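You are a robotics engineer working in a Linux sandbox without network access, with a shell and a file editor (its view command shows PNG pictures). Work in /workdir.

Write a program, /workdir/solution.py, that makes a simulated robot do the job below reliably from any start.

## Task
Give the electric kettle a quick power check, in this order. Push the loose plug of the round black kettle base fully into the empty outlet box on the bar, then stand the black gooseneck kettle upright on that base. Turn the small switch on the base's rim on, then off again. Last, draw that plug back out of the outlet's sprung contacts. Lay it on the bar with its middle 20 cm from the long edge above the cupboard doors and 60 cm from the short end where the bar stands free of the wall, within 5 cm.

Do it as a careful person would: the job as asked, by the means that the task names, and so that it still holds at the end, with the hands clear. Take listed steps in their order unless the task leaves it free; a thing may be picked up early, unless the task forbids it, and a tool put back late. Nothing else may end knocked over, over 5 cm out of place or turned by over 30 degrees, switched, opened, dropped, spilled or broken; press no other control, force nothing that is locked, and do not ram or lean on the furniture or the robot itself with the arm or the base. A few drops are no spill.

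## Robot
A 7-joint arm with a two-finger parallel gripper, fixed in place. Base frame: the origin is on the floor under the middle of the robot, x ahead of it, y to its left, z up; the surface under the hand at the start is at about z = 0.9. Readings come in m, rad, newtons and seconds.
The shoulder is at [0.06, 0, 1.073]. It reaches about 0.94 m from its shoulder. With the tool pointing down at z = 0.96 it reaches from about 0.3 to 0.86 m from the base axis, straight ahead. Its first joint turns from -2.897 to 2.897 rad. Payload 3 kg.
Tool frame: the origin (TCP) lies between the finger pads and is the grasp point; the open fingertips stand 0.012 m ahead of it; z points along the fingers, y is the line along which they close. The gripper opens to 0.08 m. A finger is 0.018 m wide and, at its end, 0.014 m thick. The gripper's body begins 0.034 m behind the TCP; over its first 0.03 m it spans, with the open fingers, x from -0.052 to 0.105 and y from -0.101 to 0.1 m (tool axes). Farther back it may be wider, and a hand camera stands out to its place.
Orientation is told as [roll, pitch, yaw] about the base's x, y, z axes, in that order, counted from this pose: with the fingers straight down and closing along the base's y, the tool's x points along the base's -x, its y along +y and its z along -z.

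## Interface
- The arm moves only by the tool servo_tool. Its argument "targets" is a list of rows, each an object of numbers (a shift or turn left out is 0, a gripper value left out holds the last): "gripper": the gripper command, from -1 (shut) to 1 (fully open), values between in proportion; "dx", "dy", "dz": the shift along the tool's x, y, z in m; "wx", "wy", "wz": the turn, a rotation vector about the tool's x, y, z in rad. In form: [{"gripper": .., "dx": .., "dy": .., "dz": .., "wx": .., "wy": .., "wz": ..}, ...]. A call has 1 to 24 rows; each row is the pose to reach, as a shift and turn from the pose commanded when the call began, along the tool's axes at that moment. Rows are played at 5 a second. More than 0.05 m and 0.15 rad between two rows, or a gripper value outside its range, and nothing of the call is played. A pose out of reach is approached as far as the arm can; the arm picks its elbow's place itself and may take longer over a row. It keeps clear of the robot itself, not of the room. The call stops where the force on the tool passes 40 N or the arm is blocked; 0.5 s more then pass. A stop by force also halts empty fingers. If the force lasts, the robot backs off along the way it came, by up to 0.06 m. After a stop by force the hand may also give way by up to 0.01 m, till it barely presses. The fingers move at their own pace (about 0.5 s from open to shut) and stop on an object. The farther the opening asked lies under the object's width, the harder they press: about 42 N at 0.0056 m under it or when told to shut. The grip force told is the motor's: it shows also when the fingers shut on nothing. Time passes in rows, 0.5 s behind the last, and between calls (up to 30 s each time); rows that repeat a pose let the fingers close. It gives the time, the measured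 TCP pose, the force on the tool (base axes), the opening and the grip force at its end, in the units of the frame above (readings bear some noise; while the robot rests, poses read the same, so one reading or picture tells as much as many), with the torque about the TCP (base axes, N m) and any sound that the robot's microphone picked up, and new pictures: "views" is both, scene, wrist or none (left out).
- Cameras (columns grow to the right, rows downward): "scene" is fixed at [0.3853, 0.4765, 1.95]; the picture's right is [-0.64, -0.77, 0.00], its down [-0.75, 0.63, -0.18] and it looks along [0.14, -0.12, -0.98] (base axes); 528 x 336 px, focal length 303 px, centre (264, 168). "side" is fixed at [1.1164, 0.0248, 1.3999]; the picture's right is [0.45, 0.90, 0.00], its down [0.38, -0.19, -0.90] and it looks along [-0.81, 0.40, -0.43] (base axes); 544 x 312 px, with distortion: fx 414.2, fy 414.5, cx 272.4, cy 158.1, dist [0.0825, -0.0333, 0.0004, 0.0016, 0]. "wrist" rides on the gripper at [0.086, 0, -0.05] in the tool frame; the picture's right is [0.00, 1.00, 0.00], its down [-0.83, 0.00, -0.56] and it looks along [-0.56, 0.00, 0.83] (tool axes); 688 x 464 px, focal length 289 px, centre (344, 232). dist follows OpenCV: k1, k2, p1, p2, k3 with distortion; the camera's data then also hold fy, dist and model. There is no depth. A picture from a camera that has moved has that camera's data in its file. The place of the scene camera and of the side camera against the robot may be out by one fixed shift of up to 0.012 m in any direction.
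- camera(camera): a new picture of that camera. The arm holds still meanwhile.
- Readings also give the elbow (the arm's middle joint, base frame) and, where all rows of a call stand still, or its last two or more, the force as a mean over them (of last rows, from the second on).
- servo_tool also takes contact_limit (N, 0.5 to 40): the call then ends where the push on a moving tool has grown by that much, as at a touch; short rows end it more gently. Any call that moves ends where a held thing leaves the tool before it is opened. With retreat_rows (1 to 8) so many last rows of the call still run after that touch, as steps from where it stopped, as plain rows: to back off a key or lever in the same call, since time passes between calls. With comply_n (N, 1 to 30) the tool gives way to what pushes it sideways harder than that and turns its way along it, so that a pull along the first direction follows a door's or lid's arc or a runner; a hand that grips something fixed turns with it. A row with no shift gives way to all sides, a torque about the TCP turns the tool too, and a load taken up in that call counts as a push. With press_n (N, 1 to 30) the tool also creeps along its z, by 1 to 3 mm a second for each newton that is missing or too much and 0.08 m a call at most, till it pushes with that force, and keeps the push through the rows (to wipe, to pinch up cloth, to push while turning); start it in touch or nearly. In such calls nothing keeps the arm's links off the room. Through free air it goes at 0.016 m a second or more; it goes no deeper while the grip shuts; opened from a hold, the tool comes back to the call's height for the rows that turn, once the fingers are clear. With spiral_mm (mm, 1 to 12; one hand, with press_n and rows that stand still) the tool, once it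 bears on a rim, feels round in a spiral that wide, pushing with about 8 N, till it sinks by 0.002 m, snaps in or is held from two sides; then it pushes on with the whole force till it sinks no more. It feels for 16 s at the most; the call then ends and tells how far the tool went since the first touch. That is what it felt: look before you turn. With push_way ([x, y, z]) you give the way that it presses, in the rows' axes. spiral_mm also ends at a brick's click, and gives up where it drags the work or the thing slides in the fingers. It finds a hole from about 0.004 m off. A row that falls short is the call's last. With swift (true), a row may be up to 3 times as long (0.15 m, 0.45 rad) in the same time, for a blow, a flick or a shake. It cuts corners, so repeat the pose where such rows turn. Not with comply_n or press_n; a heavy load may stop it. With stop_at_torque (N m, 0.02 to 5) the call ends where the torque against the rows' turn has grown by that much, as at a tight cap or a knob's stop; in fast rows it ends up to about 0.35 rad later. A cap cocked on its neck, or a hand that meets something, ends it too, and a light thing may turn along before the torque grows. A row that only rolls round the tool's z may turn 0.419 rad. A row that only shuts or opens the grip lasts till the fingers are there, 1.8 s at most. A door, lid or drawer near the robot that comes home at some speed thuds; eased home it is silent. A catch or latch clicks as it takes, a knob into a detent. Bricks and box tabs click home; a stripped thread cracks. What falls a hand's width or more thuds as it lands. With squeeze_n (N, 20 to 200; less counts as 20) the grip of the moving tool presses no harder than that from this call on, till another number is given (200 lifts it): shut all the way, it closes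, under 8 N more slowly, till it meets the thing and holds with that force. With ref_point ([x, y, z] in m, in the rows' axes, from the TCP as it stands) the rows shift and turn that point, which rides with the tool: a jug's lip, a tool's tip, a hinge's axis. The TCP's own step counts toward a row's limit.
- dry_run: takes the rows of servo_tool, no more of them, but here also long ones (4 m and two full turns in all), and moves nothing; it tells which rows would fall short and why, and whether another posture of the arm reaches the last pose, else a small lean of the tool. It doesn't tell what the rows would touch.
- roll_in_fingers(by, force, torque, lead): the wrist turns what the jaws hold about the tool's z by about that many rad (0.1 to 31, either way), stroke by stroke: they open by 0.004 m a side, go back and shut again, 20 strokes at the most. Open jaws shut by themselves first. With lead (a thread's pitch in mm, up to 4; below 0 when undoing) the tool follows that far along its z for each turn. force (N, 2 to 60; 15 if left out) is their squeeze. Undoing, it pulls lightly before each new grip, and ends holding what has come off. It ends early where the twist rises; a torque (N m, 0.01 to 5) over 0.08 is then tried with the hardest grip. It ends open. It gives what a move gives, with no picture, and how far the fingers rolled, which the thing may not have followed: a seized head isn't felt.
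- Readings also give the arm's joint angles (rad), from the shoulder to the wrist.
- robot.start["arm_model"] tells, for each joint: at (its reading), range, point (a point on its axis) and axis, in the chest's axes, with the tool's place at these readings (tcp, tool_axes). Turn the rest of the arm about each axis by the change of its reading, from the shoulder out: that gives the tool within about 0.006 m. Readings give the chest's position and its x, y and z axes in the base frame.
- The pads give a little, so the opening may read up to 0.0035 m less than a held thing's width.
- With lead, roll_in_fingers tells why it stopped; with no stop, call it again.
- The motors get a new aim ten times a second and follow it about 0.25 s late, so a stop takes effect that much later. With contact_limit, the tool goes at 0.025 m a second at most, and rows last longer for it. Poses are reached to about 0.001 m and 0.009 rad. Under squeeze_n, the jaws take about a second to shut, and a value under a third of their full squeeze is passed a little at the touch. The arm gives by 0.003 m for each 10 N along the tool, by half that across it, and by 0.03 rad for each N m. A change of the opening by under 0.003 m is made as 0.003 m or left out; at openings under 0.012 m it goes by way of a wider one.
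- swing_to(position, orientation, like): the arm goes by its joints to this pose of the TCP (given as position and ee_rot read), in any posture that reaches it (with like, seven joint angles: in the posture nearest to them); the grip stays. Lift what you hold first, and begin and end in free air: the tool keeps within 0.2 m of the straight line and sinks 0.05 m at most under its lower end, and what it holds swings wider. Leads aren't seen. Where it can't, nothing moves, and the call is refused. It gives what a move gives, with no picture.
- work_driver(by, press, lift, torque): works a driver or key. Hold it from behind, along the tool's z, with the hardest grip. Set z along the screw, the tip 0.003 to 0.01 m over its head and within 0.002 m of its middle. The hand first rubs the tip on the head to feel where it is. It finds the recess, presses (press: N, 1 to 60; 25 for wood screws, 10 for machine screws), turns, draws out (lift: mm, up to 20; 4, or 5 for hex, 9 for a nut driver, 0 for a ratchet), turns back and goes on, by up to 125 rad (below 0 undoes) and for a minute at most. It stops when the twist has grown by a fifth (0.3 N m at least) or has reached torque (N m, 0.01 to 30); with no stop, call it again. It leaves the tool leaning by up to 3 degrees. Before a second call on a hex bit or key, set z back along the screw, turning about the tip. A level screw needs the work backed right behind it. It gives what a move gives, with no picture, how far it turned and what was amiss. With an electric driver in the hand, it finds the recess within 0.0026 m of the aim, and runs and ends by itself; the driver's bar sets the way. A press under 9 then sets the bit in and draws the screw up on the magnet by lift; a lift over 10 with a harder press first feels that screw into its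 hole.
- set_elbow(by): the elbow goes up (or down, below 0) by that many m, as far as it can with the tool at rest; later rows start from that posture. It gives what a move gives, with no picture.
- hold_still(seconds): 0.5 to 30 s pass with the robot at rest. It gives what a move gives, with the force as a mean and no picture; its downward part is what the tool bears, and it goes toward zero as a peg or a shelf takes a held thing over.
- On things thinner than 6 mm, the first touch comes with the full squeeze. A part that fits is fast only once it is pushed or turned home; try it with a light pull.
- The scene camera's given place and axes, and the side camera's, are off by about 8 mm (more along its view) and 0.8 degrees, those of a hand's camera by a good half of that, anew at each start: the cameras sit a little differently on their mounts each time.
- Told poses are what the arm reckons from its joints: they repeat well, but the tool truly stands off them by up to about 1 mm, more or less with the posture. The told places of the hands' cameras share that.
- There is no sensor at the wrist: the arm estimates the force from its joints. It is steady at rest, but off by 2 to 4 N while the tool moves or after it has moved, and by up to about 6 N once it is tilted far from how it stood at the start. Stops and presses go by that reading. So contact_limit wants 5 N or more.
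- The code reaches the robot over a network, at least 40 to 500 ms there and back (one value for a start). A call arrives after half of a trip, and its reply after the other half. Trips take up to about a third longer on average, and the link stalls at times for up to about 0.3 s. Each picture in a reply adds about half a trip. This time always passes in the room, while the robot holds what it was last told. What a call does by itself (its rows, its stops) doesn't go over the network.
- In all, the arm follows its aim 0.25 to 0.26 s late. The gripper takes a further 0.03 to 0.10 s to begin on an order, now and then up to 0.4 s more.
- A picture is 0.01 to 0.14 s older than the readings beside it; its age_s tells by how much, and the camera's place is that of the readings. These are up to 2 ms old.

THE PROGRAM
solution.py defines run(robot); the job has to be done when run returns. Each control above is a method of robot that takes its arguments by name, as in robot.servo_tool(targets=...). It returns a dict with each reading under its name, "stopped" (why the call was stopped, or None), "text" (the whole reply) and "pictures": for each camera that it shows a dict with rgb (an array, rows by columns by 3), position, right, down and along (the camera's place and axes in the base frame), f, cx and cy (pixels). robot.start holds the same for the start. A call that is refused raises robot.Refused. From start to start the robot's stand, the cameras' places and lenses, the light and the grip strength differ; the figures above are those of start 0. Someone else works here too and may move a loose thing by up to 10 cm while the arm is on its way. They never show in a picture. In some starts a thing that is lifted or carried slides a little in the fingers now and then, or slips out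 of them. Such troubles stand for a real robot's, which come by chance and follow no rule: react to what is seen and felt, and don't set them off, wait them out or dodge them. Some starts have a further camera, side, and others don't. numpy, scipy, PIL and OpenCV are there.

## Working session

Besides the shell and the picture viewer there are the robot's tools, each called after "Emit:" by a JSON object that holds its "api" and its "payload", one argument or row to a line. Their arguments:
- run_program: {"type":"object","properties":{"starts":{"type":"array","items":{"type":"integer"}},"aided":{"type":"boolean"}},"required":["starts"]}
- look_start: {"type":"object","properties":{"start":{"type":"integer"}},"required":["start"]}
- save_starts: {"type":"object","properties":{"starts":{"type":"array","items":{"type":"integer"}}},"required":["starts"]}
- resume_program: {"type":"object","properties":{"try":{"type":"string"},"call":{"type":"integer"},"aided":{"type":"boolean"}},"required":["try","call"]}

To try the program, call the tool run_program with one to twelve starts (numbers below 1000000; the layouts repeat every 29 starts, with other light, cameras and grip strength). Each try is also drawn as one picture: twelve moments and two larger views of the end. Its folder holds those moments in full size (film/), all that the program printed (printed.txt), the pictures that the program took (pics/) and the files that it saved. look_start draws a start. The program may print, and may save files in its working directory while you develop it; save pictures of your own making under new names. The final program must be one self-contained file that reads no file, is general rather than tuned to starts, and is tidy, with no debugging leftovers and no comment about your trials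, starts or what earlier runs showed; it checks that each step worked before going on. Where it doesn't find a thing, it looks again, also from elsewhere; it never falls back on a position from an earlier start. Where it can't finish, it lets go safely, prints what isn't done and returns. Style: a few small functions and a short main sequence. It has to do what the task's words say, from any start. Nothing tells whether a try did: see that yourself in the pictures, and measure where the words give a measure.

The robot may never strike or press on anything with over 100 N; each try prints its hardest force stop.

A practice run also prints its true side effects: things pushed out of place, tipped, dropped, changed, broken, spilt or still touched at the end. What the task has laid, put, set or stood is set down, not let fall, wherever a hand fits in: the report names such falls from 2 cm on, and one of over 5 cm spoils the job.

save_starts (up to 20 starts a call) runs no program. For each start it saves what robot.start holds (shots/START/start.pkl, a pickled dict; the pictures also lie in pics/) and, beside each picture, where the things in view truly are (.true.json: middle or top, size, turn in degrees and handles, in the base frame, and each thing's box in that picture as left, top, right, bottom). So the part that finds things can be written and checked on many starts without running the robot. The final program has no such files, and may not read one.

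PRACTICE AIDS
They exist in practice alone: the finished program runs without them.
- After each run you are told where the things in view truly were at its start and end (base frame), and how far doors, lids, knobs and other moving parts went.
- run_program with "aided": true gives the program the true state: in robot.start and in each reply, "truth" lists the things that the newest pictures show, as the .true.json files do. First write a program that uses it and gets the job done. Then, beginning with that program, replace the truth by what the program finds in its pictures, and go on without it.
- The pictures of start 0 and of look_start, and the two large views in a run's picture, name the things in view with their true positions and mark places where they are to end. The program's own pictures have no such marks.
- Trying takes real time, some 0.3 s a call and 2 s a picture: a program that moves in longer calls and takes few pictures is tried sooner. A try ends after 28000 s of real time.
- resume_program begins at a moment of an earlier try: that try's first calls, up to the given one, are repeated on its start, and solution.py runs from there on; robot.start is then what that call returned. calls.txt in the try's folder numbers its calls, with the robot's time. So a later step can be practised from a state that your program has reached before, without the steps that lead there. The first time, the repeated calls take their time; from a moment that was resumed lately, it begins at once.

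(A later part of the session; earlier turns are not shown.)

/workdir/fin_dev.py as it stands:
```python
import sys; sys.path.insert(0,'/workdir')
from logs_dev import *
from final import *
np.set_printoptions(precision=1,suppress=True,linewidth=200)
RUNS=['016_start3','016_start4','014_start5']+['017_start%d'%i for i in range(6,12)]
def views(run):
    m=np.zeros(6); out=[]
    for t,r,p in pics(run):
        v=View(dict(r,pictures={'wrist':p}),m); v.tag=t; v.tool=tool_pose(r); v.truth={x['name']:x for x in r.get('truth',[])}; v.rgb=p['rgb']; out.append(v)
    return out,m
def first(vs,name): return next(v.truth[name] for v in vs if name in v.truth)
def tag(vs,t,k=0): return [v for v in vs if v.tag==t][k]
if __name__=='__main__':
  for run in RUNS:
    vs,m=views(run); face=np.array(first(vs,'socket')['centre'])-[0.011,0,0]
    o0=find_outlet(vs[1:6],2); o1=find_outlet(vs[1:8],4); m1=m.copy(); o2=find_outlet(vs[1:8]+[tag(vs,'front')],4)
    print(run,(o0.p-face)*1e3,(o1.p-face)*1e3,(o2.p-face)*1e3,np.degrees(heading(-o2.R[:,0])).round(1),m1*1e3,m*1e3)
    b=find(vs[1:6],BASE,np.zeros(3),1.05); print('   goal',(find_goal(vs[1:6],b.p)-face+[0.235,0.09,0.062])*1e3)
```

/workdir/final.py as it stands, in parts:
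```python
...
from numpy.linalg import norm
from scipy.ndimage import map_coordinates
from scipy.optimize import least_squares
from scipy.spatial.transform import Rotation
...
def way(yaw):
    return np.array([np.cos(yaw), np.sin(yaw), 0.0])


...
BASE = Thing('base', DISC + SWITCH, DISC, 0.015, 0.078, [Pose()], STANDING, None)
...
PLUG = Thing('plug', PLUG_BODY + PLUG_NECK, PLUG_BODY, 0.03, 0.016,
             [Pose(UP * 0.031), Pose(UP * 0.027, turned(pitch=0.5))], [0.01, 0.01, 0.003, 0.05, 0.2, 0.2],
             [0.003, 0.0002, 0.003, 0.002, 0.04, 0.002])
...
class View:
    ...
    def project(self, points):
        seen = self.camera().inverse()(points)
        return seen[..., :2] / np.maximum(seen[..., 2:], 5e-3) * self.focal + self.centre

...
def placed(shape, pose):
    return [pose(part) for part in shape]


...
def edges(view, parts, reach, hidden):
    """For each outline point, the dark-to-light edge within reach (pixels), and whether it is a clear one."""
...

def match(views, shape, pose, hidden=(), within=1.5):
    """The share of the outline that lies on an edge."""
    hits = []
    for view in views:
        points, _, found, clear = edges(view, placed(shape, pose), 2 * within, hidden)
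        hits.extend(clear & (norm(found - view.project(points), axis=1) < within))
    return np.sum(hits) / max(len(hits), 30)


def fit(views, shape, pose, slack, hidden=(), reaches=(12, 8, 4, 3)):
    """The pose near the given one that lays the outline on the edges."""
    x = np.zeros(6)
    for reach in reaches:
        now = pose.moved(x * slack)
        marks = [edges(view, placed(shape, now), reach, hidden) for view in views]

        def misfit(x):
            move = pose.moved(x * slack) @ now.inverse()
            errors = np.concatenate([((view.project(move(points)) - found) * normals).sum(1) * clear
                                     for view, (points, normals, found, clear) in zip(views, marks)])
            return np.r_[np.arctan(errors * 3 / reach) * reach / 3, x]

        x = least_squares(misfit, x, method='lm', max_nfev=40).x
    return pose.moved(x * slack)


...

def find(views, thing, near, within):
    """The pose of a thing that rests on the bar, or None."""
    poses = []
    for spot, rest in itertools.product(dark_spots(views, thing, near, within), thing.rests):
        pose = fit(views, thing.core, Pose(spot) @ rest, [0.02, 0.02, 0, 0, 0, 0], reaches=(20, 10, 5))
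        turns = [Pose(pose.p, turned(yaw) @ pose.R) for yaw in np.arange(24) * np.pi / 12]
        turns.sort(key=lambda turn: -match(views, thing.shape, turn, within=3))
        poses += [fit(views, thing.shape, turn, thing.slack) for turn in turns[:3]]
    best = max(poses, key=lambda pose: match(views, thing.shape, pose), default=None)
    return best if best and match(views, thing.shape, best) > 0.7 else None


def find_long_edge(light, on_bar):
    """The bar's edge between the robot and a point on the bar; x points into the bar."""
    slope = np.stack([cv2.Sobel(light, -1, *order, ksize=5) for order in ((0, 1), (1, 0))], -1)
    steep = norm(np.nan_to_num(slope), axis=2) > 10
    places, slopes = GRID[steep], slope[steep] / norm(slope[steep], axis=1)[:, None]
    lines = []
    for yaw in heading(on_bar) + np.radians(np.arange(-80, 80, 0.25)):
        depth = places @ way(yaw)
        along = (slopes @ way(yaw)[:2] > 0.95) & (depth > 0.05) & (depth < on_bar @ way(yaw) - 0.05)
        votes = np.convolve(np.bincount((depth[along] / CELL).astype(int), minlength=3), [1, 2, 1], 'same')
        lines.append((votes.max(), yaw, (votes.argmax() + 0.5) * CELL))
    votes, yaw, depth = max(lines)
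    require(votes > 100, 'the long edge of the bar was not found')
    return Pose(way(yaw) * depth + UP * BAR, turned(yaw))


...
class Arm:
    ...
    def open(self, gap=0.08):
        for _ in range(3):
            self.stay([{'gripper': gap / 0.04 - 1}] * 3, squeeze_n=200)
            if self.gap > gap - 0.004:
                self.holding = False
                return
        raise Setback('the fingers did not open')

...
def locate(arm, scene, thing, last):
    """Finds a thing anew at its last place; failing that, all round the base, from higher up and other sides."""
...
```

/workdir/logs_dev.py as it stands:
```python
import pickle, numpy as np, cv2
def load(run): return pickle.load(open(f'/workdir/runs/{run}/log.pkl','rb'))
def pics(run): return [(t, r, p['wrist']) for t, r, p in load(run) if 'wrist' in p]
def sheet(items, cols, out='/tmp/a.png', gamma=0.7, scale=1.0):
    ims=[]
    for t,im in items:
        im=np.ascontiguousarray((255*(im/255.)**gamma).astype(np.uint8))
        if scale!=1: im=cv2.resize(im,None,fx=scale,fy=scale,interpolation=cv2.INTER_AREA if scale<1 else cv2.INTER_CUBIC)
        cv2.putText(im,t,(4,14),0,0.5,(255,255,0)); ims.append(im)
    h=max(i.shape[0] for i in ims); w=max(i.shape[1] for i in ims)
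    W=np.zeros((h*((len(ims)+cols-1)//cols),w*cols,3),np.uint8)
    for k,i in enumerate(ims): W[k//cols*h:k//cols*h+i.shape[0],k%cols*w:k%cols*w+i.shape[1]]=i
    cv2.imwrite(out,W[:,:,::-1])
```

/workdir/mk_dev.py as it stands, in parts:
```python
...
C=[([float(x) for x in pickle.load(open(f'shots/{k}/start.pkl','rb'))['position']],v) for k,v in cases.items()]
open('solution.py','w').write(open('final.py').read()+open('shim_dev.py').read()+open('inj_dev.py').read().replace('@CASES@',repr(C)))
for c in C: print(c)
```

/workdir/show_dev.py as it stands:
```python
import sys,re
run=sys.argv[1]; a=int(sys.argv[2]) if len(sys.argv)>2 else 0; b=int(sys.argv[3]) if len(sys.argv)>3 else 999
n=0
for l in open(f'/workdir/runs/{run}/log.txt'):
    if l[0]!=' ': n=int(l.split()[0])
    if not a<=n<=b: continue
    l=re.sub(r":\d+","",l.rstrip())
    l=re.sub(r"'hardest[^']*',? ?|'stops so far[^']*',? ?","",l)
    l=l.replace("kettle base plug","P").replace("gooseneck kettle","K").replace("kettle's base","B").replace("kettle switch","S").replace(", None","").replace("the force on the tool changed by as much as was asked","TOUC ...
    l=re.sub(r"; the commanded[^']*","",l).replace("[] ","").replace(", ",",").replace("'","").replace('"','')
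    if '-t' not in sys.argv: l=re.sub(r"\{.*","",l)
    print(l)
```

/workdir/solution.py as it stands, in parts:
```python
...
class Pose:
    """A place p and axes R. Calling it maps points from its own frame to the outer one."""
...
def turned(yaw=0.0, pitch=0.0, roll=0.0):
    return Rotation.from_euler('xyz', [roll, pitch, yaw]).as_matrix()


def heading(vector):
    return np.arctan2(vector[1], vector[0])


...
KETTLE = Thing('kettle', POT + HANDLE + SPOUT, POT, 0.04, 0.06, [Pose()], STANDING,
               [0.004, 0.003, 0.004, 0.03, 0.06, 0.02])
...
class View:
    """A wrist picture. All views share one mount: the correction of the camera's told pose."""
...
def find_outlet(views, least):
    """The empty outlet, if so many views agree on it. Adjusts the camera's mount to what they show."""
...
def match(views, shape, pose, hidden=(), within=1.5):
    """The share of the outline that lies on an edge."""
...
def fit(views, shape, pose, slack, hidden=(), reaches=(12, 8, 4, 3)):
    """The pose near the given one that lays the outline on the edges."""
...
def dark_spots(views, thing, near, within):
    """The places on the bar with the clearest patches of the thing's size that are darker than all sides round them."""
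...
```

Emit:
{"api": "resume_program", "payload": {
  "try": "023_start22",
  "call": 95,
  "aided": true
}}

```text
start 22: the program ran to its end; ended at 387 s after 56 calls; force stops 1, the hardest at 40 N; side effects: none; picture: runs/024_start22/film.png
truly, at the start (base frame, m): kettle base plug middle [0.6, 0.28, 0.921], turned 180.0 degrees; socket middle [0.726, 0.34, 0.962], turned -90.0 degrees; gooseneck kettle middle [0.42, 0.707, 0.975], turned 90.0 degrees; kettle's base top [0.435, 0.425, 0.918], turned 90.0 degrees; kettle switch middle [0.327, 0.425, 0.925], turned to -0.0 degrees (shut 0.0, open 14.0); kettle base middle [0.417, 0.425, 0.912], turned 90.0 degrees; kettle base cord middle [0.585, 0.384, 0.928]; kettle lid middle [0.42, 0.7, 1.059], turned 90.0 degrees; dosing cup middle [0.35, -0.03, 0.925], turned 90.0 degrees
truly, at the end (base frame, m): kettle base plug middle [0.712, 0.34, 0.962], turned -90.0 degrees; socket middle [0.726, 0.34, 0.962], turned -90.0 degrees; gooseneck kettle middle [0.417, 0.687, 0.975], turned 83.0 degrees; kettle's base top [0.436, 0.425, 0.918], turned 90.0 degrees; kettle switch middle [0.328, 0.425, 0.925], turned to -0.0 degrees (shut 0.0, open 14.0); kettle lid middle [0.417, 0.68, 1.059], turned 83.0 degrees; kettle base middle [0.418, 0.425, 0.912], turned 90.0 degrees; kettle base cord middle [0.62, 0.377, 0.911]; mug middle [0.67, 0.57, 0.947], turned -70.0 degrees
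truly, parts that move: kettle switch turns from 0 (shut) to 14 (open) degrees: -0 at the start, -0 to -0 on the way, -0 at the end
kettle 0.417 0.68 83
  as is    ok [1.24, -0.25, -0.29, 2.36, 1.66, 0.41, 1.18] 1.399
  lean 80  ok [1.02, -0.16, -0.12, 2.33, 2.14, 0.65, 0.77] 1.3981
  elbow-.4 ok [1.28, -0.25, -0.33, 2.36, 1.66, 0.4, 1.17] 1.3981
  elbow+.4 ok [1.0, -0.24, -0.07, 2.36, 1.68, 0.46, 1.19] 1.3991
kettle 0.42 0.7 70
  as is    ok [0.5, -0.24, 0.6, 2.3, 2.15, 0.2, 1.06] 1.396
  lean 80  ok [0.42, -0.18, 0.62, 2.28, 2.66, 0.45, 0.52] 1.3959
  elbow-.4 ok [0.74, -0.21, 0.38, 2.28, 2.16, 0.15, 1.01] 1.398
  elbow+.4 ok [0.28, -0.3, 0.81, 2.32, 2.09, 0.27, 1.18] 1.3921
kettle 0.42 0.7 110
  as is    ok [1.12, 0.2, -0.54, 1.87, 1.36, 1.22, 1.2] 1.369
  lean 80  ok [0.53, 0.24, 0.12, 1.89, 1.55, 1.22, 1.05] 1.3611
  elbow-.4 ok [1.08, 0.2, -0.5, 1.87, 1.35, 1.21, 1.2] 1.3692
  elbow+.4 ok [0.86, 0.18, -0.26, 1.87, 1.31, 1.18, 1.21] 1.3698
kettle 0.38 0.79 110
  as is    ok [1.2, 0.29, -0.46, 1.77, 1.43, 1.09, 1.27] 1.3548
  lean 80  ok [0.58, 0.33, 0.26, 1.77, 1.58, 1.02, 1.07] 1.3461
  elbow-.4 ok [1.15, 0.28, -0.4, 1.77, 1.42, 1.08, 1.27] 1.3562
  elbow+.4 ok [1.03, 0.27, -0.26, 1.77, 1.39, 1.05, 1.27] 1.357
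kettle 0.52 0.7 90
  as is    ok [0.77, 0.09, -0.1, 2.0, 1.45, 0.8, 1.26] 1.3808
  lean 80  ok [0.46, 0.16, 0.24, 1.98, 1.79, 0.87, 0.97] 1.3719
  elbow-.4 ok [0.83, 0.09, -0.15, 2.0, 1.46, 0.8, 1.26] 1.3809
  elbow+.4 ok [0.73, 0.09, -0.06, 2.0, 1.45, 0.79, 1.26] 1.3808
kettle 0.42 0.6 90
  as is    ok [0.62, -0.33, 0.02, 2.45, 1.47, 0.83, 1.2] 1.3989
  lean 80  ok [1.08, -0.27, -0.4, 2.44, 1.78, 0.86, 0.89] 1.3978
  elbow-.4 ok [0.62, -0.33, 0.02, 2.45, 1.47, 0.82, 1.21] 1.3988
  elbow+.4 ok [0.57, -0.33, 0.05, 2.46, 1.48, 0.84, 1.19] 1.3989
kettle 0.36 0.65 90
  as is    ok [0.84, -0.36, 0.02, 2.49, 1.58, 0.63, 1.22] 1.3981
  lean 80  ok [1.49, -0.33, -0.59, 2.45, 1.96, 0.63, 0.77] 1.3941
  elbow-.4 ok [0.84, -0.36, 0.02, 2.49, 1.58, 0.64, 1.22] 1.398
  elbow+.4 ok [0.83, -0.36, 0.04, 2.49, 1.59, 0.64, 1.21] 1.398
```

```bash
cd /workdir && cp good1_dev.py solution.py && cat > /tmp/t6.py <<'EOF'
from fin_dev import *
np.set_printoptions(precision=3,suppress=True,linewidth=200)
def lviews(run):
    m=np.zeros(6); out={}
    for i,(t,r,p) in enumerate(load(run)):
        if 'wrist' in p:
            v=View(dict(r,pictures=p),m); v.tag=t; v.rgb=p['wrist']['rgb']; v.truth={x['name']:x for x in r.get('truth',[])}; out[i]=v
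    find_outlet([v for v in out.values() if 'survey' in v.tag]+[v for v in out.values() if 'insert' in v.tag][:1],5)
    return out
def explain(ov,thing,near,within):
    for spot in dark_spots(ov,thing,near,within):
        for rest in thing.rests:
            pose = fit(ov, thing.core, Pose(spot) @ rest, [0.02, 0.02, 0, 0, 0, 0], reaches=(20, 10, 5))
            turns = [Pose(pose.p, turned(yaw) @ pose.R) for yaw in np.arange(24) * np.pi / 12]
            turns.sort(key=lambda turn: -match(ov, thing.shape, turn, within=3))
            for t in turns[:3]:
                p=fit(ov, thing.shape, t, thing.slack)
                if match(ov,thing.shape,p)>0.5: print('  ',thing.name,spot,round(np.degrees(heading(t.R[:,0]))),round(match(ov,thing.shape,t,within=3),2),'->',p.p,round(np.degrees(heading(p.R[:,0]))),round(match(ov,thing.shape,p),2))
if __name__=='__main__':
    V=lviews('023_start22')
    for a in ((50,52),(71,73),(92,94),(103,105)):
        print(a); explain([V[i] for i in a],KETTLE,np.array([0.42,0.693,0.9]),0.05)
    W=lviews('023_start26')
    for a in ((75,77,79),(88,90)):
        print(a); explain([W[i] for i in a],KETTLE,np.array([0.435,0.425,0.9]),0.4)
    sheet([(str(i),V[i].rgb) for i in (92,94)]+[(str(i),W[i].rgb) for i in (75,77,79)],3,out='/tmp/b.png',scale=0.8)
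EOF
python /tmp/t6.py
```

```text
(50, 52)
   kettle [0.42 0.7  0.9 ] 90 0.96 -> [0.42  0.699 0.9  ] 90 0.95
   kettle [0.42 0.7  0.9 ] -120 0.79 -> [0.42  0.699 0.9  ] -120 0.79
   kettle [0.42 0.7  0.9 ] -90 0.74 -> [0.42  0.699 0.9  ] -90 0.7
(71, 73)
   kettle [0.42  0.695 0.9  ] 90 0.93 -> [0.42  0.692 0.9  ] 88 0.94
   kettle [0.42  0.695 0.9  ] -120 0.79 -> [0.42  0.692 0.9  ] -120 0.77
   kettle [0.42  0.695 0.9  ] -105 0.73 -> [0.42  0.692 0.9  ] -102 0.72
(92, 94)
   kettle [0.42  0.685 0.9  ] -120 0.77 -> [0.417 0.679 0.9  ] -120 0.73
   kettle [0.42  0.685 0.9  ] -105 0.75 -> [0.417 0.68  0.9  ] -106 0.73
   kettle [0.42  0.685 0.9  ] -90 0.7 -> [0.417 0.679 0.9  ] -96 0.7
(103, 105)
   kettle [0.42  0.685 0.9  ] -120 0.79 -> [0.417 0.679 0.9  ] -120 0.77
   kettle [0.42  0.685 0.9  ] -105 0.76 -> [0.417 0.68  0.9  ] -106 0.72
   kettle [0.42  0.685 0.9  ] -90 0.7 -> [0.417 0.679 0.9  ] -97 0.7
(75, 77, 79)
   kettle [0.38  0.805 0.9  ] -135 0.78 -> [0.38  0.79  0.899] -132 0.75
   kettle [0.38  0.805 0.9  ] 45 0.76 -> [0.38  0.79  0.899] 46 0.73
   kettle [0.38  0.805 0.9  ] -75 0.76 -> [0.38 0.79 0.9 ] -78 0.71
   kettle [0.645 0.085 0.9  ] 150 0.67 -> [ 0.735 -0.003  0.9  ] 108 0.7
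(88, 90)
   kettle [0.38  0.795 0.9  ] -120 0.69 -> [0.38 0.79 0.9 ] -116 0.68
   kettle [0.38  0.795 0.9  ] 105 0.67 -> [0.38 0.79 0.9 ] 111 0.87
   kettle [0.38  0.795 0.9  ] -105 0.65 -> [0.38 0.79 0.9 ] -115 0.69
```

View /tmp/b.png

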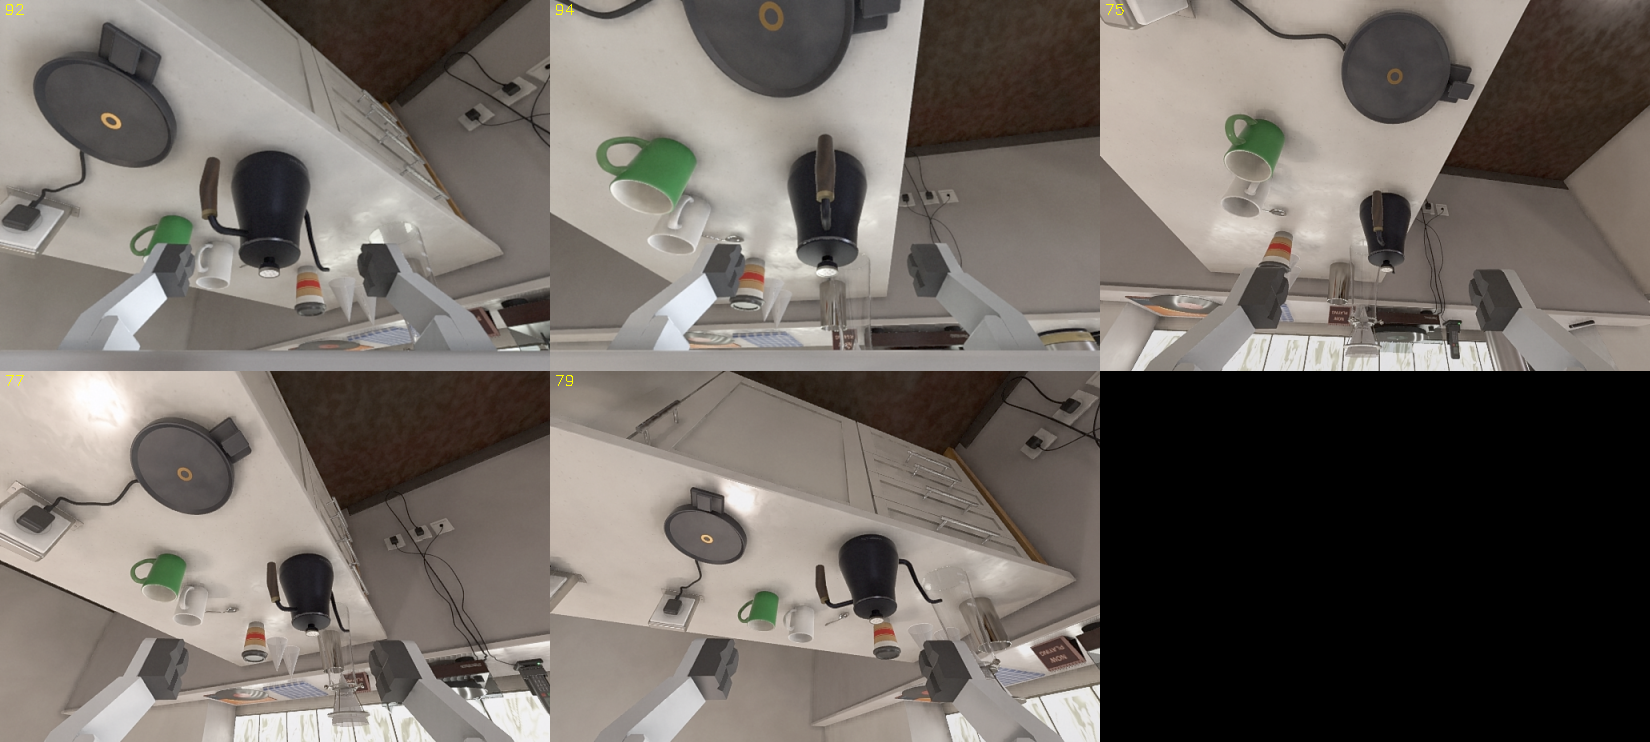

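```bash
cd /workdir && python - <<'EOF'
s=open('final.py').read()
def sub(old,new):
    global s
    assert s.count(old)==1,(s.count(old),old)
    s=s.replace(old,new)
def block(a,b,new):
    global s
    s=s[:s.index(a)]+new+s[s.index(b):]
sub("from scipy.ndimage import map_coordinates\n","from scipy.ndimage import map_coordinates, maximum_filter1d\n")
block("def match(views","def fit(views",'''def on_edges(views, shape, pose, hidden=(), within=1.5):
    """For each point of the outline, whether it lies on an edge."""
    hits = []
    for view in views:
        points, _, found, clear = edges(view, placed(shape, pose), 2 * within, hidden)
        hits.extend(clear & (norm(found - view.project(points), axis=1) < within))
    return hits


def match(*arguments, **options):
    hits = on_edges(*arguments, **options)
    return sum(hits) / max(len(hits), 30)


def evidence(*arguments, **options):
    """Hits less misses: unlike their share, this doesn't favour a turn that hides a handle or a spout."""
    hits = on_edges(*arguments, **options)
    return 2 * sum(hits) - len(hits)


''')
block("def find(views","def find_long_edge",'''def likely_turns(views, shape, pose):
    turns = [Pose(pose.p, turned(yaw) @ pose.R) for yaw in np.radians(np.arange(0, 360, 5))]
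    scores = np.array([evidence(views, shape, turn, within=3) for turn in turns])
    peaks = np.flatnonzero(scores == maximum_filter1d(scores, 7, mode='wrap'))
    return [turns[peak] for peak in peaks[np.argsort(-scores[peaks])][:4]]


def find(views, thing, near, within):
    """The pose of a thing that rests on the bar, or None."""
    poses = []
    for spot, rest in itertools.product(dark_spots(views, thing, near, within), thing.rests):
        pose = fit(views, thing.core, Pose(spot) @ rest, [0.02, 0.02, 0, 0, 0, 0], reaches=(20, 10, 5))
        if match(views, thing.core, pose, within=4) > 0.6:
            poses += [fit(views, thing.shape, turn, thing.slack) for turn in likely_turns(views, thing.shape, pose)]
    poses = [pose for pose in poses if match(views, thing.shape, pose) > 0.78]
    return max(poses, key=lambda pose: evidence(views, thing.shape, pose), default=None)


''')
open('final.py','w').write(s)
EOF
cat > /tmp/t7.py <<'EOF'
from fin_dev import *
import final, glob, os, time, re
from multiprocessing import Pool
exec(open('/tmp/t6.py').read().split("def explain")[0])
def turns_phase(ph):
    def likely_turns(views, shape, pose):
        turns = [Pose(pose.p, turned(yaw) @ pose.R) for yaw in np.radians(np.arange(0, 360, 5)+ph)]
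        scores = np.array([evidence(views, shape, turn, within=3) for turn in turns])
        peaks = np.flatnonzero(scores == maximum_filter1d(scores, 7, mode='wrap'))
        return [turns[peak] for peak in peaks[np.argsort(-scores[peaks])][:4]]
    return likely_turns
final.likely_turns=turns_phase(2.5)
def truth(vs,thing):
    n={'plug':'kettle base plug','kettle':'gooseneck kettle','base':"kettle's base"}[thing.name]
    t=next(v.truth[n] for v in vs if n in v.truth); p=np.array(t.get('centre',t.get('top')))
    yaw=np.radians(t['yaw']+{'plug':-90,'kettle':0,'base':90}[thing.name])
    if thing is KETTLE: p=p-0.007*way(yaw)
    return p,yaw
def rep(vs,thing,within,near=None):
    p0,yaw=truth(vs,thing); t=time.process_time()
    p=find(vs,thing,p0 if near is None else near,within)
    if not p: return thing.name[0]+':NONE'
    d=norm(p.p[:2]-p0[:2])*1e3; a=np.degrees((heading(p.R[:,0])-yaw+np.pi)%(2*np.pi)-np.pi)
    return '%s:%.0f/%.0f/%.2f%s'%(thing.name[0],d,a,match(vs,thing.shape,p),'!!!' if d>5 or abs(a)>5 else '')
def one(run):
    V=lviews(run); t=time.process_time()
    ov=[v for v in V.values() if 'survey' in v.tag][:5]
    out=[run,rep(ov,BASE,1.05,np.zeros(3)),rep(ov,KETTLE,1.05,np.zeros(3)),rep(ov,PLUG,0.36,truth(ov,BASE)[0]),'%.0fs|'%(time.process_time()-t)]
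    groups=[]; last=-9
    for i,v in V.items():
        if 'locate' in v.tag:
            key=re.sub(r'/locate.*','',v.tag)
            if i-last==2 and groups[-1][0]==key: groups[-1][1].append(v)
            else: groups.append((key,[v]))
            last=i
    prev=None
    for key,vs in groups:
        thing=PLUG if 'plug' in key else KETTLE if ('move_k' in key or prev is BASE) else BASE
        prev=thing
        if len(vs)==2: out.append(rep(vs,thing,0.05))
        else: out.append('W'+rep(vs[2:],thing,0.4,truth(ov,BASE)[0]))
    return out
with Pool(2) as P:
    for r in P.imap(one,sorted(os.path.basename(d) for d in glob.glob('runs/023_*')+glob.glob('runs/019_*'))): print(*r,flush=True)
EOF
OMP_NUM_THREADS=1 timeout 575 python /tmp/t7.py
```

```text
019_start12 b:1/-0/0.98 k:1/0/0.93 p:1/-1/0.99 19s| p:1/0/0.98 b:1/0/0.99 k:0/0/0.93 p:4/1/0.96
019_start14 b:0/0/0.99 k:1/0/0.95 p:0/-2/0.99 19s| p:1/-0/1.00 b:1/-0/0.98 k:0/0/0.94 p:4/-0/0.97
019_start15 b:0/-0/1.00 k:1/-0/0.93 p:0/-1/1.00 18s| p:0/-0/1.00 b:1/-1/0.99 k:1/0/0.93 p:3/-1/0.97
019_start16 b:0/0/0.99 k:1/0/0.93 p:1/0/0.99 22s| p:1/0/0.97 b:0/0/0.98 k:1/0/0.92 p:5/1/0.97
019_start17 b:1/0/0.99 k:1/0/0.95 p:1/0/1.00 17s| p:1/0/0.99 b:1/1/0.98 k:1/0/0.94 p:3/-0/0.98
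019_start18 b:0/-0/0.99 k:0/-0/0.93 p:0/-1/1.00 17s| p:1/1/1.00 b:1/0/0.98 k:0/0/0.93 p:4/0/0.98
023_start19 b:0/-0/0.99 k:0/0/0.95 p:1/-0/0.99 17s| p:1/0/0.98 p:2/1/0.98 b:0/-0/0.97 k:0/0/0.94 p:4/1/0.98
023_start20 b:1/-0/0.98 k:1/-0/0.93 p:1/-0/1.00 17s| p:1/-0/0.98 p:1/-0/0.98 p:1/1/0.98 p:1/1/0.98 b:1/0/0.98 k:1/0/0.94 p:5/0/0.98
023_start21 b:1/-0/0.98 k:1/0/0.94 p:1/-1/0.99 17s| p:0/0/0.97 p:4/1/0.98 p:3/1/0.98 p:3/0/0.98
023_start22 b:1/-0/0.98 k:0/-0/0.94 p:0/0/0.99 17s| p:0/0/0.97 b:1/-0/0.98 k:1/0/0.95 b:1/-0/0.98 k:1/0/0.94 b:1/-1/0.97 k:1/0/0.94 b:1/-0/0.98 k:1/0/0.94
023_start23 b:1/-0/0.98 k:1/0/0.96 p:2/-0/0.98 21s| p:1/-0/0.97 b:1/0/0.92 k:1/0/0.93 Wp:6/1/0.98!!! p:NONE
023_start24 b:1/-0/0.99 k:1/-0/0.96 p:1/-0/0.99 21s| k:1/0/0.94 p:1/0/1.00 b:1/-0/0.95 Wk:2/-0/0.93 p:5/-0/1.00
023_start25 b:1/-0/0.98 k:0/0/0.96 p:1/0/0.99 17s| k:1/0/0.93 p:1/-0/0.97 b:1/0/0.95 Wk:1/-0/0.92 p:4/-0/0.97
023_start26 b:0/-0/0.99 k:1/0/0.97 p:0/-0/0.99 19s| k:1/0/0.93 p:0/0/0.97 b:1/0/0.96 Wk:1/0/0.93 b:1/0/0.96 k:1/0/0.87 p:4/0/0.97
```

```bash
cd /workdir && cat > /tmp/t8.py <<'EOF'
exec(open('/tmp/t6.py').read().split("if __name__")[0])
V=lviews('023_start23')
ks=[i for i,v in V.items() if 'locate' in v.tag][-5:]
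print(ks,[V[k].tag for k in ks])
vs=[V[k] for k in ks[-2:]]
near=np.array([0.485,0.26,0.9])
print(list(dark_spots(vs,PLUG,near,0.05)))
for spot in dark_spots(vs,PLUG,near,0.05):
    for rest in PLUG.rests:
        pose = fit(vs, PLUG.core, Pose(spot) @ rest, [0.02, 0.02, 0, 0, 0, 0], reaches=(20, 10, 5)); print(pose.p,match(vs,PLUG.core,pose,within=4))
        for t in likely_turns(vs,PLUG.shape,pose):
            p=fit(vs,PLUG.shape,t,PLUG.slack); print('   ',p.p,round(np.degrees(heading(p.R[:,0]))),round(match(vs,PLUG.shape,p),2),evidence(vs,PLUG.shape,p))
sheet([(str(i),V[i].rgb) for i in ks],3,out='/tmp/b.png',scale=0.8)
EOF
python /tmp/t8.py; python show_dev.py 023_start23 100 150 -t | cut -c1-230 | grep -v "look_at.*[0-9]\]$" | cut -c1-215
```

```text
[119, 121, 123, 141, 143] ['put_plug_away:709/take_plug:523/locate:489', 'put_plug_away:709/take_plug:523/locate:489', 'put_plug_away:709/take_plug:523/locate:489', 'put_plug_away:712/locate:489/look_at:462', 'put_plug_away:712/locate:489/look_at:462']
[array([0.48 , 0.275, 0.9  ]), array([0.46, 0.26, 0.9 ])]
[0.48  0.275 0.931] 0.7115384615384616
    [0.483 0.274 0.926] 46 0.61 23
    [0.483 0.274 0.926] 46 0.62 24
    [0.483 0.274 0.927] 137 0.72 45
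    [0.483 0.273 0.926] -140 0.55 10
[0.48  0.275 0.927] 0.6326530612244898
    [0.483 0.274 0.925] 137 0.71 44
    [0.48  0.276 0.927] 3 0.55 10
    [0.484 0.274 0.925] 45 0.59 19
    [0.483 0.273 0.927] -108 0.52 5
[0.48  0.275 0.931] 0.7115384615384616
    [0.483 0.274 0.926] 46 0.61 23
    [0.483 0.274 0.926] 46 0.62 24
    [0.483 0.274 0.926] 137 0.73 47
    [0.485 0.276 0.927] -134 0.5 -1
[0.493 0.278 0.909] 0.6086956521739131
    [0.485 0.274 0.922] 47 0.59 19
    [0.486 0.275 0.919] 139 0.55 10
    [0.487 0.276 0.917] 141 0.51 2
    [0.489 0.277 0.913] -111 0.56 12
100 211.1 put_plug_away/pull_plug/move [0.6982,0.3408,0.9721] [-0.005,0.258,-3.142] F [-0.7,-0.7,0.3] 0.0596 q [0.51,0.52,0.0,1.66,-0.18,0.74,-2.52]
101 212.7 put_plug_away/pull_plug/shut [0.6981,0.341,0.9721] [-0.005,0.256,-3.141] F [-0.3,0.3,0.8] 0.0361 q [0.51,0.52,0.0,1.66,-0.18,0.74,-2.52]
102 215.8 put_plug_away/pull_plug/try_move [0.6633,0.3406,0.9717] [-0.007,0.258,3.142] F [0.4,0.0,-2.2] 0.0361 [heard: pop] q [0.52,0.44,0.01,1.8,-0.2,0.69,-2.47]
103 218.0 put_plug_away/lay_plug/carry [0.5697,0.2965,0.9764] [0.0,0.005,2.352] F [0.1,0.3,-0.9] 0.0361 q [0.56,0.23,-0.03,2.03,0.0,0.88,-1.83]
104 219.5 put_plug_away/lay_plug/carry [0.5234,0.2741,0.9671] [-0.054,-0.278,1.979] F [-0.3,-0.4,-0.9] 0.0361 q [0.49,0.09,-0.01,2.27,0.41,0.75,-1.79]
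105 221.1 put_plug_away/lay_plug/carry [0.5234,0.2741,0.967] [-0.054,-0.278,1.979] F [-0.9,-0.2,-0.4] 0.052 q [0.49,0.09,-0.01,2.27,0.41,0.75,-1.79]
106 221.8 put_plug_away/lay_plug/carry [0.5234,0.2741,0.967] [-0.054,-0.278,1.979] F [-0.9,-0.3,-0.4] 0.052 q [0.49,0.09,-0.01,2.27,0.41,0.75,-1.79] {P: ([0.556,0.262,0.919],175.0,26),K: ([0.438,0.432,0.993],79.0,0)
107 223.7 put_plug_away/lay_plug/carry [0.5234,0.274,0.967] [-0.054,-0.278,1.979] F [-1.1,-0.2,-0.4] 0.0 q [0.49,0.09,-0.01,2.27,0.41,0.75,-1.79]
108 225.2 put_plug_away/lay_plug/carry [0.476,0.2524,0.9573] [-0.005,-0.555,1.571] F [-1.3,-1.8,0.4] 0.0 q [0.47,-0.06,-0.01,2.52,0.93,0.62,-1.87]
109 226.8 let_go/open/stay [0.4761,0.2524,0.9573] [-0.005,-0.555,1.572] F [-1.4,-1.7,0.3] 0.0796 q [0.47,-0.06,-0.01,2.52,0.93,0.62,-1.87]
110 227.9 let_go/withdraw/move [0.4753,0.2201,1.0085] [-0.005,-0.555,1.572] F [0.8,-0.7,0.3] 0.0796 q [0.48,-0.2,-0.11,2.54,0.77,0.74,-1.76]
111 229.7 let_go/withdraw/move [0.4755,0.2195,1.2003] [-0.005,-0.398,1.569] F [-1.3,-0.1,0.7] 0.0796 q [0.39,-0.39,-0.03,2.2,0.38,1.2,-1.33]
112 230.8 let_go/withdraw/open [0.4756,0.2196,1.1999] [-0.005,-0.398,1.569] F [-1.4,-0.2,0.8] 0.0796 q [0.39,-0.39,-0.04,2.21,0.38,1.2,-1.33]
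113 233.4 let_go/withdraw/swing [0.4754,0.2199,1.2] [0.003,0.0,0.433] F [-0.9,1.5,-0.4] 0.0796 q [0.47,-0.29,0.02,2.05,0.01,1.38,0.05]
114 235.0 put_plug_away/take_plug/locate [0.5476,0.3327,1.1594] [-0.007,-0.112,0.078] F [-0.7,-2.5,-0.5] 0.0796 q [0.49,0.03,0.13,1.83,-0.07,1.19,0.56]
115 235.8 put_plug_away/take_plug/locate [0.5474,0.3323,1.1596] [-0.005,-0.112,0.078] F [-0.6,-2.6,-0.4] 0.0796 q [0.49,0.03,0.13,1.83,-0.07,1.19,0.56] {P: ([0.556,0.262,0.919],175.0,26),K: ([0.438,0.432,0.993],79.0
116 238.0 put_plug_away/take_plug/locate [0.5894,0.254,1.1603] [0.004,-0.113,0.874] F [-2.0,0.1,-0.6] 0.0796 q [0.38,0.02,0.05,1.84,0.05,1.18,-0.46]
117 238.7 put_plug_away/take_plug/locate [0.5894,0.2542,1.1605] [0.002,-0.113,0.873] F [-2.1,0.1,-0.6] 0.0796 q [0.38,0.01,0.05,1.85,0.05,1.18,-0.46] {P: ([0.556,0.262,0.919],175.0,26),K: ([0.438,0.432,0.993],79.0,0
118 244.2 put_plug_away/take_plug/locate [0.5842,0.1567,1.2599] [0.0,-0.117,1.18] F [-1.9,-1.0,2.0] 0.0796 q [0.3,-0.08,-0.04,1.7,0.09,1.45,-0.93]
119 244.9 put_plug_away/take_plug/locate [0.5843,0.1571,1.2596] [0.0,-0.117,1.178] F [-2.0,-1.2,1.9] 0.0796 q [0.3,-0.08,-0.04,1.7,0.09,1.45,-0.92] {P: ([0.556,0.262,0.919],175.0,26),K: ([0.438,0.432,0.993],79.0,0),
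120 246.9 put_plug_away/take_plug/locate [0.4843,0.2492,1.2595] [-0.002,-0.106,0.471] F [-0.8,0.0,0.2] 0.0796 q [0.34,-0.28,0.16,1.91,0.04,1.4,0.02]
121 247.7 put_plug_away/take_plug/locate [0.4843,0.2491,1.2596] [-0.006,-0.108,0.473] F [0.0,-0.1,0.8] 0.0796 q [0.34,-0.28,0.16,1.91,0.04,1.4,0.02] {P: ([0.556,0.262,0.919],175.0,26),K: ([0.438,0.432,0.993],79.0,0)
122 249.7 put_plug_away/take_plug/locate [0.4669,0.3853,1.2602] [0.0,-0.11,-0.222] F [0.7,-0.8,-0.8] 0.0796 q [0.38,-0.03,0.4,1.63,-0.08,1.48,1.01]
123 250.5 put_plug_away/take_plug/locate [0.4671,0.3852,1.2602] [0.002,-0.11,-0.22] F [0.6,-0.8,-0.9] 0.0796 q [0.38,-0.03,0.4,1.63,-0.08,1.48,1.01] {P: ([0.556,0.262,0.919],175.0,26),K: ([0.438,0.432,0.993],79.0,0)
124 259.3 put_plug_away/take_plug/open [0.4671,0.3852,1.2602] [0.002,-0.11,-0.22] F [0.8,-0.7,-1.0] 0.0637 q [0.38,-0.03,0.4,1.63,-0.08,1.48,1.01]
125 263.0 put_plug_away/take_plug/swing [0.5561,0.2575,1.1695] [0.0,-0.173,1.517] F [-1.9,0.2,0.8] 0.0637 q [0.25,-0.06,0.17,1.91,0.18,1.22,-1.14]
126 265.1 put_plug_away/take_plug/grasp [0.5554,0.2603,1.0123] [-0.003,-0.126,1.517] F [-0.1,-2.6,0.4] 0.0637 q [0.27,0.07,0.19,2.16,0.13,0.85,-1.14]
127 265.9 put_plug_away/take_plug/grasp [0.5554,0.2603,1.0123] [-0.003,-0.127,1.517] F [-0.2,-2.5,0.5] 0.0637 q [0.27,0.07,0.19,2.16,0.13,0.85,-1.14] {P: ([0.556,0.262,0.919],175.0,26),K: ([0.438,0.432,0.993],79.0,0
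128 270.2 put_plug_away/take_plug/grasp [0.5567,0.2695,0.9327] [0.01,-0.071,1.49] F [-0.5,-0.5,-1.3] 0.0637 q [0.3,0.23,0.19,2.17,0.04,0.72,-1.03]
129 270.9 put_plug_away/take_plug/grasp [0.5567,0.2695,0.9326] [0.011,-0.071,1.489] F [-0.5,-0.6,-1.3] 0.0637 q [0.3,0.23,0.19,2.17,0.04,0.72,-1.03] {P: ([0.556,0.262,0.919],175.0,26),K: ([0.438,0.432,0.993],79.0,0)
130 272.6 put_plug_away/take_plug/grasp [0.5567,0.2694,0.9326] [0.011,-0.072,1.48] F [-1.2,-0.1,-1.7] 0.0361 q [0.3,0.23,0.19,2.17,0.04,0.72,-1.03]
131 273.9 put_plug_away/take_plug/move [0.5563,0.2696,0.9571] [0.011,-0.07,1.48] F [0.3,-1.7,-1.2] 0.0361 q [0.3,0.18,0.19,2.16,0.04,0.77,-1.03]
132 275.3 put_plug_away/lay_plug/carry [0.5174,0.2608,0.9763] [0.002,0.005,1.529] F [0.2,0.7,-1.6] 0.0361 q [0.32,0.06,0.2,2.26,-0.02,0.83,-0.99]
133 277.0 put_plug_away/lay_plug/carry [0.4763,0.2518,0.9581] [0.003,-0.557,1.571] F [1.2,0.2,-0.1] 0.0361 q [0.3,-0.06,0.16,2.52,0.94,0.64,-1.87]
134 279.4 put_plug_away/lay_plug/try_move [0.477,0.2519,0.936] [-0.005,-0.56,1.572] F [-0.9,-2.4,2.9] 0.0361 [stopped in row 9: TOUCH] q [0.3,-0.0,0.17,2.51,1.0,0.6,-1.94]
135 280.8 put_plug_away/lay_plug/open [0.4761,0.2516,0.9363] [-0.005,-0.56,1.572] F [-1.3,-1.2,1.6] 0.06 q [0.3,-0.01,0.17,2.52,1.0,0.6,-1.94]
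136 282.0 put_plug_away/withdraw/move [0.4757,0.22,0.9869] [-0.005,-0.56,1.572] F [-1.2,-0.3,0.2] 0.06 q [0.25,-0.16,0.12,2.54,0.87,0.73,-1.86]
137 283.9 put_plug_away/withdraw/move [0.4761,0.2193,1.2001] [-0.004,-0.401,1.569] F [-0.4,-1.2,1.0] 0.06 q [0.18,-0.39,0.14,2.2,0.46,1.23,-1.39]
138 285.3 put_plug_away/withdraw/open [0.4761,0.2193,1.2] [-0.004,-0.401,1.569] F [-0.3,-1.2,0.9] 0.08 q [0.18,-0.39,0.14,2.2,0.46,1.23,-1.39]
139 288.0 put_plug_away/withdraw/swing [0.4764,0.2199,1.1997] [-0.004,0.003,0.437] F [-0.6,-1.0,-0.3] 0.08 q [0.48,-0.28,0.01,2.05,0.0,1.38,0.05]
141 290.3 put_plug_away/locate/look_at [0.4194,0.2479,1.1605] [0.003,0.171,0.084] F [-0.4,-0.8,-0.2] 0.08 q [0.48,-0.29,0.08,2.13,0.1,1.46,0.45] {P: ([0.485,0.267,0.921],153.0,47),K: ([0.438,0.432,0.993],79.0,0),B: 
143 293.3 put_plug_away/locate/look_at [0.4403,0.2084,1.1599] [0.004,0.175,0.883] F [-1.1,1.0,-0.7] 0.08 q [0.52,-0.29,0.0,2.13,-0.06,1.47,-0.35] {P: ([0.485,0.267,0.921],153.0,47),K: ([0.438,0.432,0.993],79.0,0),B:
144 296.3 let_go/withdraw/move [0.4399,0.208,1.2002] [0.004,0.122,0.883] F [-1.1,0.6,0.0] 0.08 q [0.52,-0.32,0.0,2.06,-0.04,1.52,-0.36]
145 297.4 let_go/withdraw/open [0.44,0.208,1.2001] [0.004,0.124,0.883] F [-1.2,0.5,0.1] 0.08 q [0.52,-0.32,0.0,2.06,-0.04,1.52,-0.36]
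146 298.7 let_go/withdraw/swing [0.4403,0.2082,1.1999] [-0.003,0.002,0.441] F [1.0,0.2,0.2] 0.08 q [0.45,-0.4,0.04,2.15,0.01,1.39,0.05]
```

View /tmp/b.png

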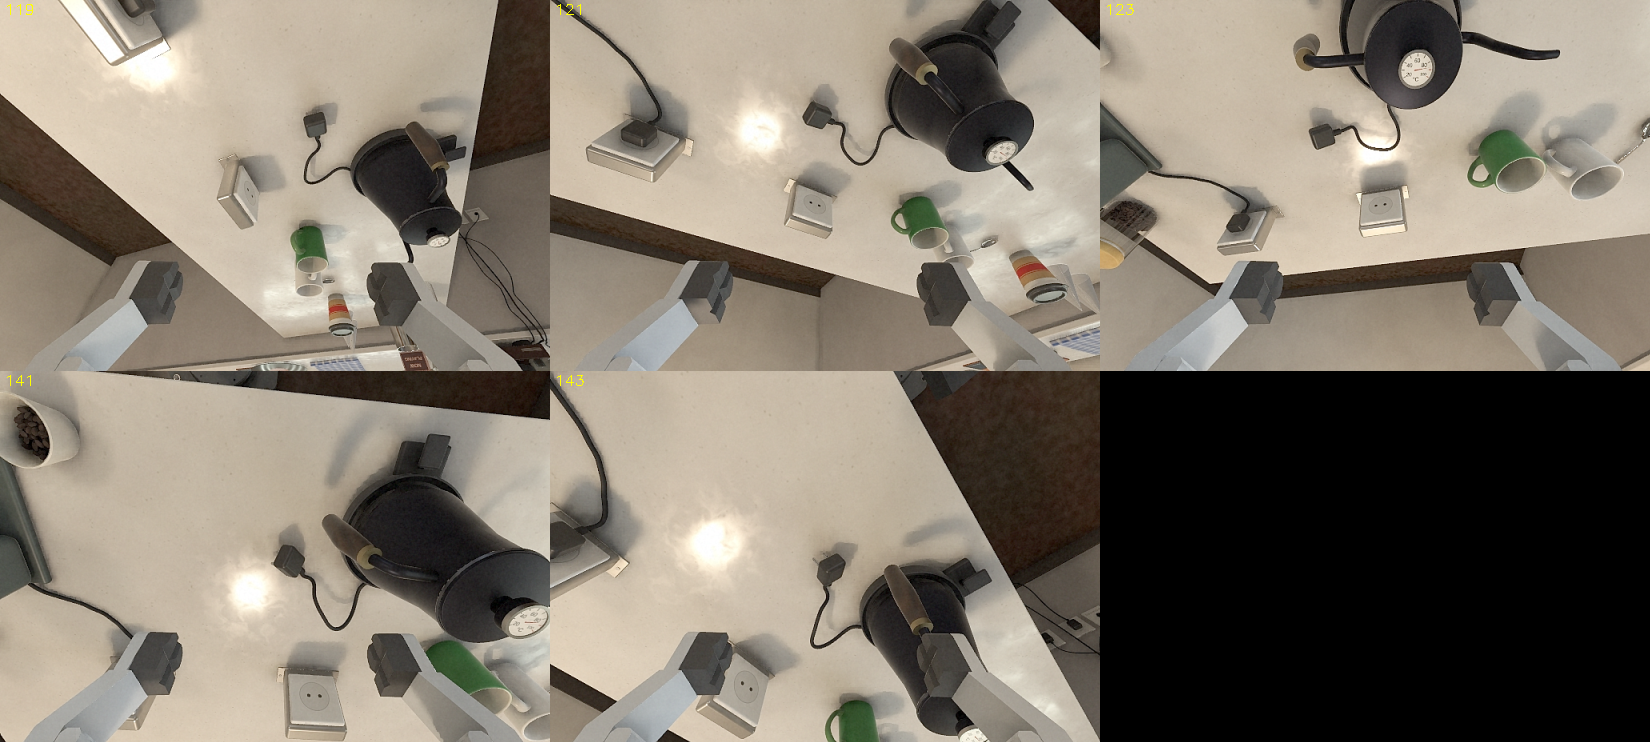

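```bash
cd /workdir && cat > /tmp/t9.py <<'EOF'
exec(open('/tmp/t6.py').read().split("if __name__")[0])
V=lviews('023_start23')
vs=[V[141],V[143]]
print(V[143].truth['kettle base plug'])
R=[]
for pitch in (0,0.5,0.9):
  for roll in (-0.8,0,0.8):
    pose=Pose((0.483,0.274,0.926),turned(np.radians(63),pitch,roll))
    p=fit(vs,PLUG.shape,pose,[0.01,0.01,0.005,0.3,0.3,0.3])
    print(pitch,roll,p.p,np.degrees(Rotation.from_matrix(p.R).as_euler('xyz')).round(),round(match(vs,PLUG.shape,p),2),evidence(vs,PLUG.shape,p))
ims=[]
for v in vs:
    c=v.project(np.array([[0.483,0.274,0.926]]))[0].astype(int); ims.append(('',v.rgb[c[1]-60:c[1]+80,c[0]-70:c[0]+70]))
sheet(ims,2,out='/tmp/b.png',scale=4)
import glob,os
for d in sorted(glob.glob('runs/023_*')+glob.glob('runs/019_*')+glob.glob('runs/021_*')):
    L=load(os.path.basename(d)); print(d,[[t['tilt'] for t in r['truth'] if t['name']=='kettle base plug'] for t_,r,p in L if p and 'locate' in t_ and 'plug' in t_][1::2])
EOF
python /tmp/t9.py
```

```text
{'name': 'kettle base plug', 'centre': [0.485, 0.267, 0.921], 'size': [0.036, 0.04, 0.043], 'yaw': 153.0, 'tilt': 47, 'foot_top_z': [0.887, 0.955]}
0 -0.8 [0.483 0.274 0.927] [-41.  25.  43.] 0.95 93
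0 0 [0.483 0.274 0.927] [-40.  25.  43.] 0.96 94
0 0.8 [0.483 0.273 0.926] [16. 16. 47.] 0.6 20
0.5 -0.8 [0.483 0.274 0.927] [-41.  25.  43.] 0.96 94
0.5 0 [0.483 0.274 0.927] [-40.  25.  43.] 0.96 93
0.5 0.8 [0.484 0.274 0.926] [ 7. 21. 45.] 0.6 20
0.9 -0.8 [0.483 0.274 0.927] [-41.  25.  43.] 0.96 94
0.9 0 [0.483 0.274 0.927] [-40.  25.  43.] 0.95 91
0.9 0.8 [0.484 0.274 0.926] [ 5. 21. 45.] 0.6 21
runs/019_start12 [[1], [26]]
runs/019_start14 [[1], [26]]
runs/019_start15 [[1], [26]]
runs/019_start16 [[1], [26]]
runs/019_start17 [[1], [26]]
runs/019_start18 [[1], [26]]
runs/021_start10 [[1], [26]]
runs/021_start8 [[1], [26]]
runs/023_start19 [[1], [3], [26]]
runs/023_start20 [[1], [6], [4], [4], [26]]
runs/023_start21 [[1], [22], [22], [22]]
runs/023_start22 [[1]]
runs/023_start23 [[1], [26], [26], [47]]
runs/023_start24 [[1], [26]]
runs/023_start25 [[1], [26]]
runs/023_start26 [[1], [26]]
```

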